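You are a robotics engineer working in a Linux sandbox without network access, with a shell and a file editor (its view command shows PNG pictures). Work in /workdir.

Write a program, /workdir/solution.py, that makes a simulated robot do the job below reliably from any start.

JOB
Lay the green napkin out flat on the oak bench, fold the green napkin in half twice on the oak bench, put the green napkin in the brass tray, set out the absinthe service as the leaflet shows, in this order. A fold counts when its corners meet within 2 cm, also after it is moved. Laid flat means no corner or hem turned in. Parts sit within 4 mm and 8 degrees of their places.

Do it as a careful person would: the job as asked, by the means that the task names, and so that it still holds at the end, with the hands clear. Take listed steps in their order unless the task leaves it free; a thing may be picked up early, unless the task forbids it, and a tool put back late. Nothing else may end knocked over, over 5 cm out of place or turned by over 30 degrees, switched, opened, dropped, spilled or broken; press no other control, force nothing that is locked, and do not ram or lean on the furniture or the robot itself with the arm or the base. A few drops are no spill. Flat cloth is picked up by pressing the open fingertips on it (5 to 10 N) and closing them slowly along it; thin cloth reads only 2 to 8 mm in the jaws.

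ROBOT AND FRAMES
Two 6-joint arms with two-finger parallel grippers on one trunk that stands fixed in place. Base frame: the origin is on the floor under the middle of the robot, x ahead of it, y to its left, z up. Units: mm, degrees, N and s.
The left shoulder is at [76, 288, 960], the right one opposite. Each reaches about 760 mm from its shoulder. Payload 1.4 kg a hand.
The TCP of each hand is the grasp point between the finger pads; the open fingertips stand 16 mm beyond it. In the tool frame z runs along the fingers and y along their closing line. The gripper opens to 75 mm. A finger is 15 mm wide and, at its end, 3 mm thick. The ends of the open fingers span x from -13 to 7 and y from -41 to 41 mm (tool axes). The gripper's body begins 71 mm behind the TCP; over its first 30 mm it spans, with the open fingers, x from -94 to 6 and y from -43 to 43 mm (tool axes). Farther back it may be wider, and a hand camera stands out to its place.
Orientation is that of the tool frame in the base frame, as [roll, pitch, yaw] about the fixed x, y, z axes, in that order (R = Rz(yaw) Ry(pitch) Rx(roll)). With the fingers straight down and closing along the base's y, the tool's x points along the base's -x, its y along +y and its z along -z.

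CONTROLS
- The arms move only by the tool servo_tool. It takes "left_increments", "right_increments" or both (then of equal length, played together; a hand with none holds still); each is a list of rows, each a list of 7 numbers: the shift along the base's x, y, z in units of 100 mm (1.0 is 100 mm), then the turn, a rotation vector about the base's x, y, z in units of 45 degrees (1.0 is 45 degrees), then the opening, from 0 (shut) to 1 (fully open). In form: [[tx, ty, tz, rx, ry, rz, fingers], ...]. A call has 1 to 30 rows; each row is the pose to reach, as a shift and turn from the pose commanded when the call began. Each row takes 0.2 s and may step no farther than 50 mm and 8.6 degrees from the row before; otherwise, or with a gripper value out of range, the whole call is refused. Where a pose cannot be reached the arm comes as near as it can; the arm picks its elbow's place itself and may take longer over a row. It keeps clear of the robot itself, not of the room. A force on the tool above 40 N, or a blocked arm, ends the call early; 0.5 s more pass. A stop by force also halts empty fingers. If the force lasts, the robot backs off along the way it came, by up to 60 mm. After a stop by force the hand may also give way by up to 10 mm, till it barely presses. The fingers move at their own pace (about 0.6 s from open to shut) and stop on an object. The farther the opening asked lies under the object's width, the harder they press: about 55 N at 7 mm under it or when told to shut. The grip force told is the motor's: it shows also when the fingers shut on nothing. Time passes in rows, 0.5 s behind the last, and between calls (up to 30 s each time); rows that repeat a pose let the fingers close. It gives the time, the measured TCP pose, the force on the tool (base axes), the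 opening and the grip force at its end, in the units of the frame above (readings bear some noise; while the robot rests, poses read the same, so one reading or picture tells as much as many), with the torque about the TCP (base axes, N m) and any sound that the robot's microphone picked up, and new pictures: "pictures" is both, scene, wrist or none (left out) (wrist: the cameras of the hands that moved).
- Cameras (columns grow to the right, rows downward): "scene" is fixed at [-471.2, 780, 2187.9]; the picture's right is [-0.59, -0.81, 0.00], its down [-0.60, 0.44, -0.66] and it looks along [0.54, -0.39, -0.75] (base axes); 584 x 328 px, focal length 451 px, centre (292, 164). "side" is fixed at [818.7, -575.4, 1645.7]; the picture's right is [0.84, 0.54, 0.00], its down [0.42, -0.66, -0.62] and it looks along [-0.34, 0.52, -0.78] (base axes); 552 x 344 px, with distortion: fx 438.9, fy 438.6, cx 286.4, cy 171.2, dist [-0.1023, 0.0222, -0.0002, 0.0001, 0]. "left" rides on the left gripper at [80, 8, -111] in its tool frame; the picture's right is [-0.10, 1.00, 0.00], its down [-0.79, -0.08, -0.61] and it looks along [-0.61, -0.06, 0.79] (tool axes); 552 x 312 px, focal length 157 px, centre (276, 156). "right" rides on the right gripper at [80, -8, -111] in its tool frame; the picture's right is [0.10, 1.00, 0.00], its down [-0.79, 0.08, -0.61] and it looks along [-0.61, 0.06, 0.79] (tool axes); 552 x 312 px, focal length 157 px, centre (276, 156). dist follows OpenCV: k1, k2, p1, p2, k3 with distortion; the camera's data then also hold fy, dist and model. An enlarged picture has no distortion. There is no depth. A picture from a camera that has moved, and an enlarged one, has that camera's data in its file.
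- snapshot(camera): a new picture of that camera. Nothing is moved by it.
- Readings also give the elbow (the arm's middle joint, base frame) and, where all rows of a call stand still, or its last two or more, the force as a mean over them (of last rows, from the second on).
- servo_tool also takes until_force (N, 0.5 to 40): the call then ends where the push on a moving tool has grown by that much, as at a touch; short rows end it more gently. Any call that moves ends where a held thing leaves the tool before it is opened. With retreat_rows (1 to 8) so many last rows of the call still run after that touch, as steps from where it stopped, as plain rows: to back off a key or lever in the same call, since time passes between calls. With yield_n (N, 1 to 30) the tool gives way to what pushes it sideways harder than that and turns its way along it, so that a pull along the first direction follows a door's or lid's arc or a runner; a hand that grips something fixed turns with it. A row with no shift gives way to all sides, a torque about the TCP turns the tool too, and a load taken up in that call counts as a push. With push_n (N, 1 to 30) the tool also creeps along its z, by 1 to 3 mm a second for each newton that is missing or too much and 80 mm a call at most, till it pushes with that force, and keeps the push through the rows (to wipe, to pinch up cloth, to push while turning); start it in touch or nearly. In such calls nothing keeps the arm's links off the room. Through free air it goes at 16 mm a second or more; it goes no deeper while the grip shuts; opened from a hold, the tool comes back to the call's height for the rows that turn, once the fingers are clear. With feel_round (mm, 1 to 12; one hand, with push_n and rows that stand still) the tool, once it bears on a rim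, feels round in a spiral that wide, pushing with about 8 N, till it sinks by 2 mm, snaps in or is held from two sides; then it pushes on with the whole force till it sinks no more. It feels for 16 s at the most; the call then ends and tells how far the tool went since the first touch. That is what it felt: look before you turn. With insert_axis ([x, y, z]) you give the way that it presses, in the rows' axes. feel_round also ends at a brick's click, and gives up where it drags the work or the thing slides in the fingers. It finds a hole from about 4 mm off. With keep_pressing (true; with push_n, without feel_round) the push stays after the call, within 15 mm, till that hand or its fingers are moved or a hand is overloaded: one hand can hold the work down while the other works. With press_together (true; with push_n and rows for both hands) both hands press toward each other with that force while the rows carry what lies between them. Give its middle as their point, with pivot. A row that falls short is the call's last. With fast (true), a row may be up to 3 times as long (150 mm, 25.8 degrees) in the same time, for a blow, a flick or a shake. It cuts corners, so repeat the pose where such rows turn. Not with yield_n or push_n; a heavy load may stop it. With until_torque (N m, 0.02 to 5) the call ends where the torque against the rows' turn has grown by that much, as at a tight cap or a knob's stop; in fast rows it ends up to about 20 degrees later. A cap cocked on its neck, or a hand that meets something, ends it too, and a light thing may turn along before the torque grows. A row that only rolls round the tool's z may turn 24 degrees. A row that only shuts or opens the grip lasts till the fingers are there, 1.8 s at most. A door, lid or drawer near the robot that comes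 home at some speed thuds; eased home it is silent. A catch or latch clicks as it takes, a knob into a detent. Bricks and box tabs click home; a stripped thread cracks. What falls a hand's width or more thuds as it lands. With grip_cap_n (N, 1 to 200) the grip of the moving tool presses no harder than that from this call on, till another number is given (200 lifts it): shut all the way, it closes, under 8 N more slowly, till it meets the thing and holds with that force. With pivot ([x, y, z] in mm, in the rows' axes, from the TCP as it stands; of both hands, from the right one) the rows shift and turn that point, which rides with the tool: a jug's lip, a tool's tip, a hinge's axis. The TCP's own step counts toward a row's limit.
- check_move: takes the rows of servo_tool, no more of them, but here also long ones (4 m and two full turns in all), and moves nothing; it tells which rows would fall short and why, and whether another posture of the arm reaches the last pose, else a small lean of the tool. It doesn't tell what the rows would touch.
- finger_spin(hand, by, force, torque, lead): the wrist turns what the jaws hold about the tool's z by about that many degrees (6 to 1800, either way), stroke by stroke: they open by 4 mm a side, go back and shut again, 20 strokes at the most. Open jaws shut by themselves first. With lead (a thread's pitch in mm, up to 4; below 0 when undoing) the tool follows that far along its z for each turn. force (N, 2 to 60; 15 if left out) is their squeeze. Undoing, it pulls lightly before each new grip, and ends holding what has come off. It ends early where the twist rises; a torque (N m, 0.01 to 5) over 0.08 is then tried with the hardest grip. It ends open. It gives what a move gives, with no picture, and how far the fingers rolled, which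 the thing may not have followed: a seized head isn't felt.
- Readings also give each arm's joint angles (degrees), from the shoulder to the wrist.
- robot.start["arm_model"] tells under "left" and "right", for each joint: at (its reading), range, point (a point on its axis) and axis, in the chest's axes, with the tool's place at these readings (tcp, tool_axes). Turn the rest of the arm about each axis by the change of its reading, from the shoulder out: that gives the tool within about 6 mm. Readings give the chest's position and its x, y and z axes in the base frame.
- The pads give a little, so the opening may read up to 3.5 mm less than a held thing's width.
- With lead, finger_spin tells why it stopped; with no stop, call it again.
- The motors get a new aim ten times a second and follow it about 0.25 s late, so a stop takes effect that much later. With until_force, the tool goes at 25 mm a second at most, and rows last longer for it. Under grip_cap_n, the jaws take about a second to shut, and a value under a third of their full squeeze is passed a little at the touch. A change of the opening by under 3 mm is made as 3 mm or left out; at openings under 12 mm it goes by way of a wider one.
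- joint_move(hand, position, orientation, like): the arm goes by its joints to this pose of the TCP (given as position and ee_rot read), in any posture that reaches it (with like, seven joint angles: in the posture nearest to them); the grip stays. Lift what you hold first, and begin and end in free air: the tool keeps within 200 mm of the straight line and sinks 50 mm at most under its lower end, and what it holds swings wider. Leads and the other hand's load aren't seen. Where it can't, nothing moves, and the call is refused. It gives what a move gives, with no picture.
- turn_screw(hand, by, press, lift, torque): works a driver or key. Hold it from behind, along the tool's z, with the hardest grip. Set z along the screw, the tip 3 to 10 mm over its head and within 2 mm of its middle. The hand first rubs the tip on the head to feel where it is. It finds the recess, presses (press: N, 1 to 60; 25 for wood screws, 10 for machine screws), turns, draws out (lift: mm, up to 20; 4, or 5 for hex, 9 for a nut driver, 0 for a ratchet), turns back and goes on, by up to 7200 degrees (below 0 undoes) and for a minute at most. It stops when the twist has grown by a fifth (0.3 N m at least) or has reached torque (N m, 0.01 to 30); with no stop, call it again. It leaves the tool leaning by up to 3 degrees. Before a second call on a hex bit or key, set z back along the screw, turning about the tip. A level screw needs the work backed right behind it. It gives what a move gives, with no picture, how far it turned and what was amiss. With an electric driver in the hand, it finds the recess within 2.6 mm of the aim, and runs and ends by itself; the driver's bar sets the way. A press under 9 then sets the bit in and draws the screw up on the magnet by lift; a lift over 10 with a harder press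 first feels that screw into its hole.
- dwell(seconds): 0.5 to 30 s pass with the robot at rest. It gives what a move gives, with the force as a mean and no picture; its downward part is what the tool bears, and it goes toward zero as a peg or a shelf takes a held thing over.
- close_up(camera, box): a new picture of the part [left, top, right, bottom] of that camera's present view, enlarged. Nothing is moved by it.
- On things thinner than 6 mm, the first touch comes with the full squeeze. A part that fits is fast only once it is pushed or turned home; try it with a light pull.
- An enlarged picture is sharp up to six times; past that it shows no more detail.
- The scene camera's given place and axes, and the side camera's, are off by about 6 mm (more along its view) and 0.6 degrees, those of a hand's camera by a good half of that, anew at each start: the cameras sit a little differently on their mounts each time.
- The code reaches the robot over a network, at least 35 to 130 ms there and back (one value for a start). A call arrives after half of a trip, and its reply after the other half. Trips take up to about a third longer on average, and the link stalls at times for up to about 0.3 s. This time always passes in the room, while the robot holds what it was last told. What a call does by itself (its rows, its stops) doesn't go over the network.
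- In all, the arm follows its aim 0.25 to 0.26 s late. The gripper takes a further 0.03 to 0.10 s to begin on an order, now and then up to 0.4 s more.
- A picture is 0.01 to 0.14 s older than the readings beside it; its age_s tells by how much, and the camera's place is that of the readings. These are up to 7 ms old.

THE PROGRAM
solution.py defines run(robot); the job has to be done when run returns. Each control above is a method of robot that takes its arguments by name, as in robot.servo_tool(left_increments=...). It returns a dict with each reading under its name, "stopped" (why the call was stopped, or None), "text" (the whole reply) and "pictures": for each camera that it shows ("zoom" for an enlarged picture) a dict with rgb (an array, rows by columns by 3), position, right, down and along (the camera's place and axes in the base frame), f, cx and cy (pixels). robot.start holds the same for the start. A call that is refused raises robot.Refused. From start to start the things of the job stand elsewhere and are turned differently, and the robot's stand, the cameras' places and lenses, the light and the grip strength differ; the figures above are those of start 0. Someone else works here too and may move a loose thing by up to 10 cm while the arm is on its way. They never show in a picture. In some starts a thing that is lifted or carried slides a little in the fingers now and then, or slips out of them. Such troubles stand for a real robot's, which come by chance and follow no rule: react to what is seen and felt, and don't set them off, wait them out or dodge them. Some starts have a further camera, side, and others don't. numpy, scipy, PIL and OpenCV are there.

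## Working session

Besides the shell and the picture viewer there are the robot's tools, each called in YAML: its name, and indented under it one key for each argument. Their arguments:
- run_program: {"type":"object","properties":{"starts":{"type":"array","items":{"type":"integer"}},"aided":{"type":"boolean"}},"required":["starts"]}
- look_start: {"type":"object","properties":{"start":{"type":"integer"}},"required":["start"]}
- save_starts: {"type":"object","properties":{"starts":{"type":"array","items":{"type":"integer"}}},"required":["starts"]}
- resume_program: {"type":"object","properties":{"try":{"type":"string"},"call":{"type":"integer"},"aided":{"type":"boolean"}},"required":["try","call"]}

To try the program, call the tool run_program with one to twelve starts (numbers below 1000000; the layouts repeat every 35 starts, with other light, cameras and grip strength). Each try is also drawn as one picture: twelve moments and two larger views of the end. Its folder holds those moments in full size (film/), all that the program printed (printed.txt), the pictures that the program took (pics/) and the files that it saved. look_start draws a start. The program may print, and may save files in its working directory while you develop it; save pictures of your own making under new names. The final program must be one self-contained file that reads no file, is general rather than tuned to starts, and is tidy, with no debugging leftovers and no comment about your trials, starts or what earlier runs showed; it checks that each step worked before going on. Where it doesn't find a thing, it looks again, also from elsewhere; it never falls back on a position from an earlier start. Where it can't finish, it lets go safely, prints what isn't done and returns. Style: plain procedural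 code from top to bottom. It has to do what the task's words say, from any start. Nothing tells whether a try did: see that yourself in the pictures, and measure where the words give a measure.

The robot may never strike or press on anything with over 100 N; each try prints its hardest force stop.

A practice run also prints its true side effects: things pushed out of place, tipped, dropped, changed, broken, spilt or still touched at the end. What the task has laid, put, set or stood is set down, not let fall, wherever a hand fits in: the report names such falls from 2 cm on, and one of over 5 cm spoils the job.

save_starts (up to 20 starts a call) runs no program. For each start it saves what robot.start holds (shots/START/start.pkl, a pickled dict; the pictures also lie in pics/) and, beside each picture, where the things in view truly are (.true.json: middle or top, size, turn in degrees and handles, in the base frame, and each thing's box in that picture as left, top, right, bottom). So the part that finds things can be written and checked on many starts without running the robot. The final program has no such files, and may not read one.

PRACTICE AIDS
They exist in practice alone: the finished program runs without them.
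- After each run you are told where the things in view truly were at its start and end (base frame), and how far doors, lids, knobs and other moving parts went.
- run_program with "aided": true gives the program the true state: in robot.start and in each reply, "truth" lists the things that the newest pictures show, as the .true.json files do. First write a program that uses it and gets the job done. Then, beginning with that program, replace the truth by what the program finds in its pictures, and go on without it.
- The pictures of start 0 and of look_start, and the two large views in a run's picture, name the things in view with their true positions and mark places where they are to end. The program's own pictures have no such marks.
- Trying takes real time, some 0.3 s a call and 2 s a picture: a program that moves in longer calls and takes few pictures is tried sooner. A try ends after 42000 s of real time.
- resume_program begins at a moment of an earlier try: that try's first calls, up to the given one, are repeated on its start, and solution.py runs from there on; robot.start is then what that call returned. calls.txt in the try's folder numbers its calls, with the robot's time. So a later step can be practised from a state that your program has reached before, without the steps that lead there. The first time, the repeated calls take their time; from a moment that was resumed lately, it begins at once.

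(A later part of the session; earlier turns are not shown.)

```bash
cd /workdir; ls; ls dev dev/src; wc -l dev/src/*
```

```text
__pycache__
dev
pics
runs
shots
solution.py
start0
view
dev:
__pycache__
ba.py
ba2.py
base.py
both.py
bright.py
chk.py
common.py
devlog.py
f2.py
f3.py
fake.py
film.py
free.pkl
last.py
lib.py
m_cap.py
m_cloth.py
m_col.py
m_face.py
m_feet.py
m_roll.py
m_tmp.py
m_unfold.py
maps.py
mk.sh
mos.py
ortho.py
ortho2.py
osheet.py
ov.py
plog.py
queue.txt
sheet.py
sp.py
src
src_old8
src_old9
t1.py
t10.py
t11.py
t12.py
t13.py
t14.py
t15.py
t16.py
t17.py
t18.py
t19.py
t2.py
t20.py
t21.py
t22.py
t23.py
t24.py
t25.py
t3.py
t4.py
t5.py
t6.py
t7.py
t8.py
t9.py
t_dry.py
tr0.pkl
tr1.pkl
tr2.pkl
ts.py

dev/src:
00_head.py
10_arm.py
15_plan.py
20_cam.py
22_scene.py
25_see_cloth.py
30_cloth.py
35_fold.py
   65 dev/src/00_head.py
  285 dev/src/10_arm.py
  158 dev/src/15_plan.py
  264 dev/src/20_cam.py
   82 dev/src/22_scene.py
  112 dev/src/25_see_cloth.py
  410 dev/src/30_cloth.py
  224 dev/src/35_fold.py
 1600 total
```

```bash
cd /workdir/dev; cat src/30_cloth.py
```

```text
# ---------------------------------------------------------------- handling cloth

def stances(plans):
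    """Tool axes for each hand, with level fingertips, and their cost.

    A plan is the place on the bench, the headings allowed for the closing line, the best one first,
    and a place that the hand is to get to later with the turn about the upright that it will have made there.
    """
    options = {}
    for hand, (place, lines, later, spin) in plans.items():
        choices = [(touching(place, axes, 0), axes, abs(lean) / 2 + abs(wrap(line - lines[0], 180)))
                   for line in lines for quarter in (90, -90) for lean in range(-36, 37, 6)
                   for axes in [pointing(line + quarter, lean)]]
        costs = np.array([cost + strain(hand, *pose, alone=len(plans) > 1) + max(0, abs(yaw_of(hand, pose) + spin - heading(later - SHOULDER[hand])) - 105)
                          for *pose, cost in choices])
        best = np.argsort(costs)[:30]
        options[hand] = [choices[k][1] for k in best], costs[best], np.array([balls(hand, *choices[k][:2]) for k in best])
    if len(options) == 1:
        return {hand: axes[0] for hand, (axes, _, _) in options.items()}, min(costs)
    (one, one_cost, a), (other, other_cost, b) = options.values()
    a, b = a[:, None, :, None], b[None, :, None]
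    room = (length(a[..., :3] - b[..., :3]) - a[..., 3] - b[..., 3]).min((2, 3))
    costs = one_cost[:, None] + other_cost + 3 * np.maximum(0, 15 - room)
    i, j = np.unravel_index(costs.argmin(), costs.shape)
    return dict(zip(options, (one[i], other[j]))), costs[i, j]


def touching(place, axes, opening):
    """The tool's place at which its fingertips, their middle over `place`, meet the bench."""
    tips = np.array([[x, y, 16] for x in (-9, 5) for y in (-opening / 2, opening / 2)]) @ axes.T
    return at_height(place - tips[tips[:, 2] < tips[:, 2].min() + 4].mean(0) * [1, 1, 0], BENCH - tips[:, 2].min())


def set_down(poses, force, within=6):
    """Lowers the fingertips from over these poses onto the bench, anew where they land aside, and presses them on it."""
    aims, astray = {hand: place for hand, (place, _) in poses.items()}, list(poses)
    for _ in range(3):
        glide({hand: (aims[hand] + 15 * Z, poses[hand][1]) for hand in astray}, free=False)
        raise_by(astray, -12, 5, free=False)
        misses = {hand: (tool(hand)[0] - poses[hand][0]) * [1, 1, 0] for hand in astray}
        astray = [hand for hand, miss in misses.items() if abs(miss @ poses[hand][1][:, 1]) > within]
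        if not astray:
            break
        for hand in astray:
            aims[hand] = aims[hand] - 0.7 * misses[hand]
    raise_by(poses, -3, push=-force * Z, free=False)


def work_fingers(ways, opening):
    """Slowly opens or shuts the pressed fingers, while each hand goes its way along the bench. The last 13 mm go in one step."""
    goals = {hand: (ARM[hand]["aim"][0] + way, ARM[hand]["aim"][1]) for hand, way in ways.items()}
    for _ in range(3):
        count = 1 + int(max(abs(ARM[hand]["opening"] - opening) for hand in ways) / 5)
        paths = {hand: [joints(hand, *pose) for pose in line(ARM[hand]["aim"], goals[hand], 35, count)] for hand in ways}
        grips = {hand: np.linspace(ARM[hand]["grip"], opening, count + 1)[1:] for hand in ways}
        reply = send({hand: orders_for(hand, path) for hand, path in paths.items()},
                     {hand: np.where(grip < 13, 13 * (opening > 0), grip) for hand, grip in grips.items()})
        if not reply["stopped"]:
            break
    for hand in ways:
        ARM[hand]["aim"] = goals[hand]


def ruck(poses, force, within=6):
    """Presses the open fingertips on the cloth at these poses and draws it up between them."""
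    set_down(poses, force, within)
    work_fingers({hand: 0 * Z for hand in poses}, 15)


def ease_off(hands, height):
    raise_by(hands, 2, push=0 * Z, free=False)
    raise_by(hands, height - 2, free=False)


def grip_ruck(hands):
    """Lifts the fingertips off the bench and grips the cloth between them, gently at first, then hard."""
    ease_off(hands, 4)
    for cap in (6, 20, 200):
        set_fingers(list(hands), 0, grip_cap_n=cap)
    raise_by(hands, 8, free=False)


def pinch(grips, width=50, force=3):
    """Pinches up the cloth with one hand or both. A grip is the place between the open fingertips and the tool's axes."""
    poses = {hand: (touching(place, axes, width), axes) for hand, (place, axes) in grips.items()}
    travel({hand: (place + 100 * Z, axes) for hand, (place, axes) in poses.items()}, grip=width)
    for extra in (0, 3):
        ruck(poses, force + extra)
        grip_ruck(poses)
        poses = {hand: pose for hand, pose in poses.items() if not holds(hand)}
        if not poses:
            break
        set_fingers(list(poses), width)
    raise_by(grips, 20, free=False)
    return not poses


def fingertips(hand):
    place, axes = tool(hand)
    return place + axes @ [-2, 0, 16]


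def span():
    return length(tool("left")[0] - tool("right")[0])


def holds(hand):
    return 0.5 < ARM[hand]["opening"] < 20 and JOB["reply"][hand + "_gripper_force"] > 6


def course(start, stops):
    """The hands' poses on the way through stops, each giving every hand a place and the axes wished for, and the highest cost on it."""
    wished, poses, worst = start, [start], 0
    for stop in stops:
        count = max(1 + int(max(length(stop[hand][0] - wished[hand][0]) / 80, length(turn_of(stop[hand][1] @ wished[hand][1].T)) / 30)) for hand in stop)
        for wishes in zip(*(line(wished[hand], stop[hand], 0, count) for hand in stop)):
            found, cost = easiest(dict(zip(stop, wishes)), poses[-1])
            poses, worst = poses + [found], max(worst, cost)
        wished = stop
    return poses, worst


def carry(stops, step=30):
    """Takes the hands together through stops, each giving every hand a place and the axes wished for."""
    poses, cost = course({hand: ARM[hand]["aim"] for hand in stops[0]}, stops)
    log('   carry cost', round(cost, 1)) if cost > 10 else None  #dev
    paths = {hand: [] for hand in stops[0]}
    for start, end in zip(poses, poses[1:]):
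        count = max(len(line(start[hand], end[hand], step)) for hand in paths)
        for hand in paths:
            paths[hand] += line(start[hand], end[hand], step, count)
    return follow(paths, free=False)


def facing(hand, way):
    """Upright axes at which the finger on the side of the cloth's body stands towards this heading, as far as the wrist turns."""
    return pointing(np.clip(yaw_of(hand) + wrap(way - 90 * ARM[hand]["inner"] - yaw_of(hand)), -120, 120))


def pair(x, z, apart, way=90):
    """A stop for both hands side by side over the lane, the cloth's body turned so far from straight ahead towards the other hand."""
    return {hand: (np.array([x, JOB["lane"] + side * apart / 2, z]), facing(hand, -side * way)) for hand, side in SIDE.items()}


def stretch(x, z, apart, most=500):
    """Draws the hands apart till the cloth is taut between them. Returns its length there."""
    for apart in np.arange(apart + 25, most + 25, 25):
        carry([pair(x, z, apart, 70)])
        if apart - span() > 10:
            break
    return span()


def inside(corner, least):
    """The first spot on a corner's bisector, at least so far from its tip, at which there is room for a finger."""
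    spots, posts = corner["tip"] + np.outer(least + np.arange(0, 90, 5), along(corner["inward"])), np.array(JOB["posts"])
    free = (spots[:, 0] > max(JOB["front"] + 12, 222)) & ((cdist(spots[:, :2], posts[:, :2]) - posts[:, 2]).min(1) > 20)
    return spots[free.argmax()]


def corner_grips(corners, way):
    """Grips a little inside these corners, so that their tips are not creased, and their cost. `way` is as for `pair`, where the cloth will be laid."""
    spots = {hand: inside(corner, 25) + 25 * along(corner["inward"]) for hand, corner in corners.items()}
    axes, cost = stances({hand: (spots[hand], corner["inward"] + np.array([0, -10, 10]), np.array([400, JOB["lane"] + 150 * SIDE[hand], 0]),
                                 wrap(-way * SIDE[hand] - corner["inward"])) for hand, corner in corners.items()})
    return {hand: (spots[hand], axes[hand]) for hand in corners}, cost


def take_corners(corners, way=45):
    """Pinches the cloth at flat corners. Tells whether all are held."""
    grips, cost = corner_grips(corners, way)
    log('   take', round(cost), *[desc(h, at_height(p, 751), a) for h, (p, a) in grips.items()])  #dev
    for hand, corner in corners.items():
        ARM[hand]["inner"] = np.sign(grips[hand][1][:, 1] @ along(corner["inward"]))
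    return cost < 150 and pinch(grips)


def let_go(places, width=70):
    """Sets the held cloth down at these places and strokes the pinched ridges out flat with the opening fingers."""
    inward = {hand: heading(ARM[hand]["inner"] * ARM[hand]["aim"][1][:, 1]) for hand in places}
    poses = {}
    for hand, place in places.items():
        options = [pointing(inward[hand] - 90 * ARM[hand]["inner"] + spin, lean) for spin in (0, -15, 15, -30, 30) for lean in range(-36, 37, 6)]
        end = at_height(place, BENCH + 16) - width / 2 * along(inward[hand])
        axes = min(options, key=lambda axes: strain(hand, end, axes) + length(turn_of(axes @ ARM[hand]["aim"][1].T)) / 2)
        poses[hand] = touching(place, axes, 0), axes
    glide({hand: (place + 22 * Z, axes) for hand, (place, axes) in poses.items()}, 20, free=False)
    set_down(poses, 2.5)
    work_fingers({hand: -ARM[hand]["inner"] * axes[:, 1] * width / 2 for hand, (_, axes) in poses.items()}, width)
    ease_off(places, 90)


def survey(middle, half=200):
    """The napkin's outline, each quarter of this square seen from two sides."""
    views = []
    for hand, side in SIDE.items():
        stand_back(other_hand(hand))
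        for ahead in (-1, 1) if half > 170 else (0,):
            views += inspect(hand, square_round(middle + np.array([ahead, side, 0]) * half / 2 * abs(ahead), half * (1 - 0.35 * abs(ahead))), 2, 25, 350)
    return outline(views)


# ---------------------------------------------------------------- spreading the napkin

def find_napkin(middle, half):
    """The napkin's outline; where it reaches beyond the square that is looked at, it is looked at anew."""
    for _ in range(3):
        shape = survey(middle, half)
        if shape is None:
            middle, half = np.array([430, JOB["lane"], BENCH]), 280
            continue
        low, high = shape[0].min(0), shape[0].max(0)
        if max((middle - low)[:2].max(), (high - middle)[:2].max()) < half + 25:
            break
        middle, half = (low + high) / 2, max(160, (high - low).max() / 2 + 25)
    if shape is None:
        raise Unfinished("the napkin is not to be seen")
    return shape


def napkin_ends(shape):
    """The four corners of the nearly open napkin: near right, far right, far left, near left."""
    points = bounding_corners(shape)
    points = np.roll(points, -np.argmin(points @ [1, 1, 0]), 0)
    return [corner_at(shape, shape[0][np.argmin(length(shape[0] - point))]) for point in points]


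def lies_flat(shape):
    """Tells whether this outline is that of the whole napkin, with no corner or hem turned in."""
    ends = napkin_ends(shape)
    tips = np.array([end["tip"] for end in ends])
    short, sides = cdist(tips, shape[0]).min(1), length(tips - np.roll(tips, 1, 0))
    log('   flat?', round(area(shape[0]) / NAPKIN ** 2, 3), tips[:, :2].round().tolist(), short.round(), sides.round(), [round(float(c['fault']), 1) for c in ends])  #dev
    return (area(shape[0]) > 0.94 * NAPKIN ** 2 and short.max() < 11 and abs(sides - NAPKIN).max() < 18
            and max(end["fault"] for end in ends) < BLUNT)


def put_down():
    """Lays what the hands hold of the napkin down along the lane and lets go of it."""
    hands = [hand for hand in SIDE if holds(hand) and ARM[hand]["aim"][0][2] > 830]
    for hand in SIDE.keys() - hands:
        set_fingers(hand, 60)
        raise_by([hand], max(1, 880 - ARM[hand]["aim"][0][2]))
        stand_back(hand)
    if hands:
        stops = [pair(x, z, min(span(), 300) if len(hands) == 2 else 100) for x, z in ((330, 1000), (540, 790))]
        carry([{hand: stop[hand] for hand in hands} for stop in stops])
        set_fingers(hands, 60)
        raise_by(hands, 70)


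def lay_out(back):
    """Stretches the napkin between two neighbouring corners and lays it out, trailing to the far side (`back` 1) or the near one (-1).

    Its hem meets the bench at a shallow slope, so that it is swept out and not tucked under; so do the held corners, the other way.
    """
    carry([pair(400, 1000, 240, 70), pair(400, 1130, 240, 70)])
    apart = stretch(400, 1130, 230) - 6
    spy(f'taut {apart:.0f}', (400, JOB['lane'], 900), 330)  #dev
    if not all(map(holds, SIDE)):
        return put_down()
    start = np.clip(JOB["front"] + 455, 640, 655) if back > 0 else max(JOB["front"] + 20, 215)
    carry([pair(start - back * way, z, apart - narrow, 90 - back * spin) for way, z, narrow, spin in
           ((0, 1110, 0, 20), (15, 1075, 0, 20), (115, 1032, 0, 25), (310, 815, 0, 45), (262, 768, 50, 45), (320, 765, 0, 45))], 20)
    spy('swept', (420, JOB['lane'], 760), 290)  #dev
    let_go({hand: ARM[hand]["aim"][0] for hand in SIDE})


def trailing_corner(hand, middle, half, way, fits):
    """The corner of the napkin that this hand sees round there and whose tip fits, else its end that way; None if there is neither."""
    shape = outline(inspect(hand, square_round(middle, half)))
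    if shape is None:
        return None
    log('   corners', [(c['tip'][:2].round().tolist(), round(c['inward']), round(float(c['fault']), 1)) for c in flat_corners(shape)[:4]])  #dev
    ends = sorted((point for point, gap in zip(*shape) if gap < 20 and fits(point)), key=lambda point: -point @ along(way))
    options = [corner for corner in flat_corners(shape) if corner["fault"] < 7 and fits(corner["tip"])] + [corner_at(shape, end) for end in ends[:1]]
    return options[0] if options else None


def take_heap(shape, side):
    """Takes the crumpled napkin into the left hand by its end towards the heading `side`, by its upper folds alone if that can be."""
    middle = shape[0].mean(0)
    end = shape[0][np.argmax((shape[0] - middle) @ along(side))]
    inward = heading(middle - end)
    place = end + 30 * along(inward)
    axes = stances({"left": (place, inward + np.array([0, 20, -20]), place, 0)})[0]["left"]
    ARM["left"]["inner"] = np.sign(axes[:, 1] @ along(inward))
    travel({"left": (touching(place, axes, 50) + 110 * Z, axes)}, grip=50)
    raise_by(["left"], -95, 20, free=False)
    set_fingers("left", 0, rows=2)
    log('   bite', ARM['left']['opening'], holds('left'))  #dev
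    raise_by(["left"], 40)
    return holds("left") or pinch({"left": (place + 15 * along(inward), axes)}, 60, 4)


def trail_out(foot, path):
    """Takes the left hand over the napkin's foot and on to the left, by a path of ways and heights. Returns the corner that trails, or None."""
    axes = facing("left", -90)
    stand_back("right")
    carry([{"left": (at_height(foot + way * Y, z), turn(-25 * X * (z < 950)) @ axes)} for way, z in path], 25)
    spy('dragged', (400, JOB['lane'] + 50, 780), 290); mark('dragged')  #dev
    if not holds("left"):
        return None
    return trailing_corner("right", foot + 70 * Y, 140, -90, lambda tip: tip[1] < min(fingertips("left")[1] - 190, 150))


def open_heap(shape, side):
    """Gets two neighbouring corners of the crumpled napkin into the hands. Tells whether it did.

    Drawn out by a corner, or else by its end towards the heading `side`, it ends in a corner; stretched between these two holds, it ends in another.
    """
    lane, corner = JOB["lane"], None
    stand_back("right")
    first = next((corner for corner in flat_corners(shape) if corner["fault"] < 5 and corner_grips({"left": corner}, 90)[1] < 60), None)
    if not (take_corners({"left": first}, 90) if first else take_heap(shape, side)):
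        return False
    if not first:
        corner = trail_out(shape[0][shape[0][:, 1].argmin()] - 30 * X, ((150, 1000), (340, 890)))
    if holds("left") and not (corner and corner["fault"] < 7):
        touch = 1200 if first else 1140
        corner = trail_out(np.array([380, min(lane - 140, 0), 0]), ((190, 1000), (140, 1220), (0, 1220), (15, touch + 15), (145, touch - 50), (touch - 800, 880)))
    if not (corner and take_corners({"right": corner})):
        return False
    carry([pair(380, 1080, 280)])
    apart = stretch(380, 1080, 280) - 15
    nap(f'taut {apart:.0f}')  #dev
    if not all(map(holds, SIDE)):
        return False
    near = max(JOB["front"] + 80, 255)
    carry([pair(near + way, z, apart) for way, z in ((0, 1080), (10, 1035), (140, 970), (295, 790))], 25)
    set_fingers("left", 60)
    raise_by(["left"], 90)
    spy('triangle', (420, lane, 760), 290); mark('triangle')  #dev
    if corner["fault"] >= BLUNT:
        return False
    corner = trailing_corner("left", (near + 70, lane), 150, 180, lambda tip: tip[0] < near + 200 and 170 < length(tip - fingertips("right")) < 350)
    return bool(corner) and take_corners({"left": corner}) and holds("right")


def flat_pairs(shape):
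    """Neighbouring corners for the two hands, each pair with the side to which the cloth lies from them and with its fault."""
    corners = [corner for corner in flat_corners(shape) if corner["fault"] < 6.5] + (napkin_ends(shape) if area(shape[0]) > 0.6 * NAPKIN ** 2 else [])
    pairs = []
    for left, right in ((left, right) for left in corners for right in corners):
        hem = left["tip"] - right["tip"]
        back = np.sign(along(left["inward"])[0])
        if (length(hem) > 260 and abs(heading(hem) - 90) < 40 and abs(wrap(left["inward"] - heading(hem) + 180 - 45 * back)) < 30
                and abs(wrap(right["inward"] - heading(hem) + 45 * back)) < 30):
            cost = corner_grips({"left": left, "right": right}, 90 - 45 * back)[1]
            pairs += [({"left": left, "right": right}, back, max(left["fault"], right["fault"]) + cost / 25)] if cost < 150 else []
    return pairs


def stroke(corners, goals):
    """Presses the shut fingers on two corners of the napkin and draws them to their goals and a little apart."""
    spots = {hand: inside(corner, 20 if corner["fault"] < BLUNT else 35) for hand, corner in corners.items()}
    ways = {hand: (goals[hand] - corners[hand]["tip"] + 12 * unit(goals[hand] - goals[other_hand(hand)])) * [1, 1, 0] for hand in SIDE}
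    axes, cost = stances({hand: (spots[hand] + ways[hand] / 2, corner["inward"] + np.array([0, 45, -45, 90]), spots[hand], 0) for hand, corner in corners.items()})
    log('   stroke', round(cost), *[f"{ways[h][:2].round()} " + desc(h, at_height(spots[h], 751), axes[h]) for h in axes])  #dev
    if cost > 150:
        return
    places = {hand: touching(spots[hand], axes[hand], 0) for hand in SIDE}
    skims = {hand: places[hand] + 25 * along(corner["inward"]) + 12 * Z for hand, corner in corners.items()}
    travel({hand: (skims[hand] + 80 * Z, axes[hand]) for hand in SIDE}, grip=0)
    glide({hand: (skims[hand], axes[hand]) for hand in SIDE}, free=False)
    glide({hand: (places[hand] + 5 * Z, axes[hand]) for hand in SIDE}, 10, free=False)
    raise_by(SIDE, -5, push=-3 * Z, free=False)
    shift(ways, 7, free=False)
    ease_off(SIDE, 80)


def smooth_out(shape, middle):
    """Draws the ridges out of the open napkin and the napkin to this middle, by one diagonal after the other. Returns its outline."""
    goals = middle + NAPKIN / 2 * np.array([[-1, -1, 0], [1, -1, 0], [1, 1, 0], [-1, 1, 0]])
    diagonals = [(2, 0), (3, 1)]
    while diagonals:
        ends = napkin_ends(shape)
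        pulls = [(goal - end["tip"]) @ unit(goal - middle) for goal, end in zip(goals, ends)]
        if lies_flat(shape) and max(pulls) < 25 and sum(pulls) < 12:
            break
        left, right = diagonals.pop(np.argmax([max(pulls[left], pulls[right]) for left, right in diagonals]))
        stroke({"left": ends[left], "right": ends[right]}, {"left": goals[left], "right": goals[right]})
        corners_(spy('stroked', (420, JOB['lane'], 760), 290)); say('s', JOB['robot'].truth['green napkin']['lies_open'], end=' ')  #dev
        shape = find_napkin(middle, 210)
    return shape


def spread_napkin(heap, half):
    """Lays the napkin, which lies round there, out flat in the lane. Returns its outline."""
    middle = np.array([max(JOB["front"] + 215, 430), JOB["lane"], BENCH])
    shape, used = find_napkin(heap, half), []
    for side in (60, 90, 40, 110, 60, 90, 40, 110)[:JOB.get('passes', 8)]:
        if lies_flat(shape):
            return shape
        corners, back, _ = min(flat_pairs(shape), key=lambda option: option[2] + 8 * used.count(option[1]), default=(None, 1, 0))
        used = used + [back] if corners else [1]
        log('== pass', side, 'pair' if corners else 'heap', back, _)  #dev
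        if take_corners(corners, 90 - 45 * back) if corners else open_heap(shape, side):
            lay_out(back)
        else:
            put_down()
        t = spy('free', (420, JOB['lane'], 760), 290); corners_(t); mark('free'); say('pair' if corners else 'heap', back, JOB['robot'].truth['green napkin']['lies_open'], end=' ')  #dev
        shape = find_napkin(middle, 220)
        if area(shape[0]) > 0.82 * NAPKIN ** 2:
            shape = smooth_out(shape, middle)
    if not lies_flat(shape):
        raise Unfinished("the napkin does not lie flat")
    return shape
```

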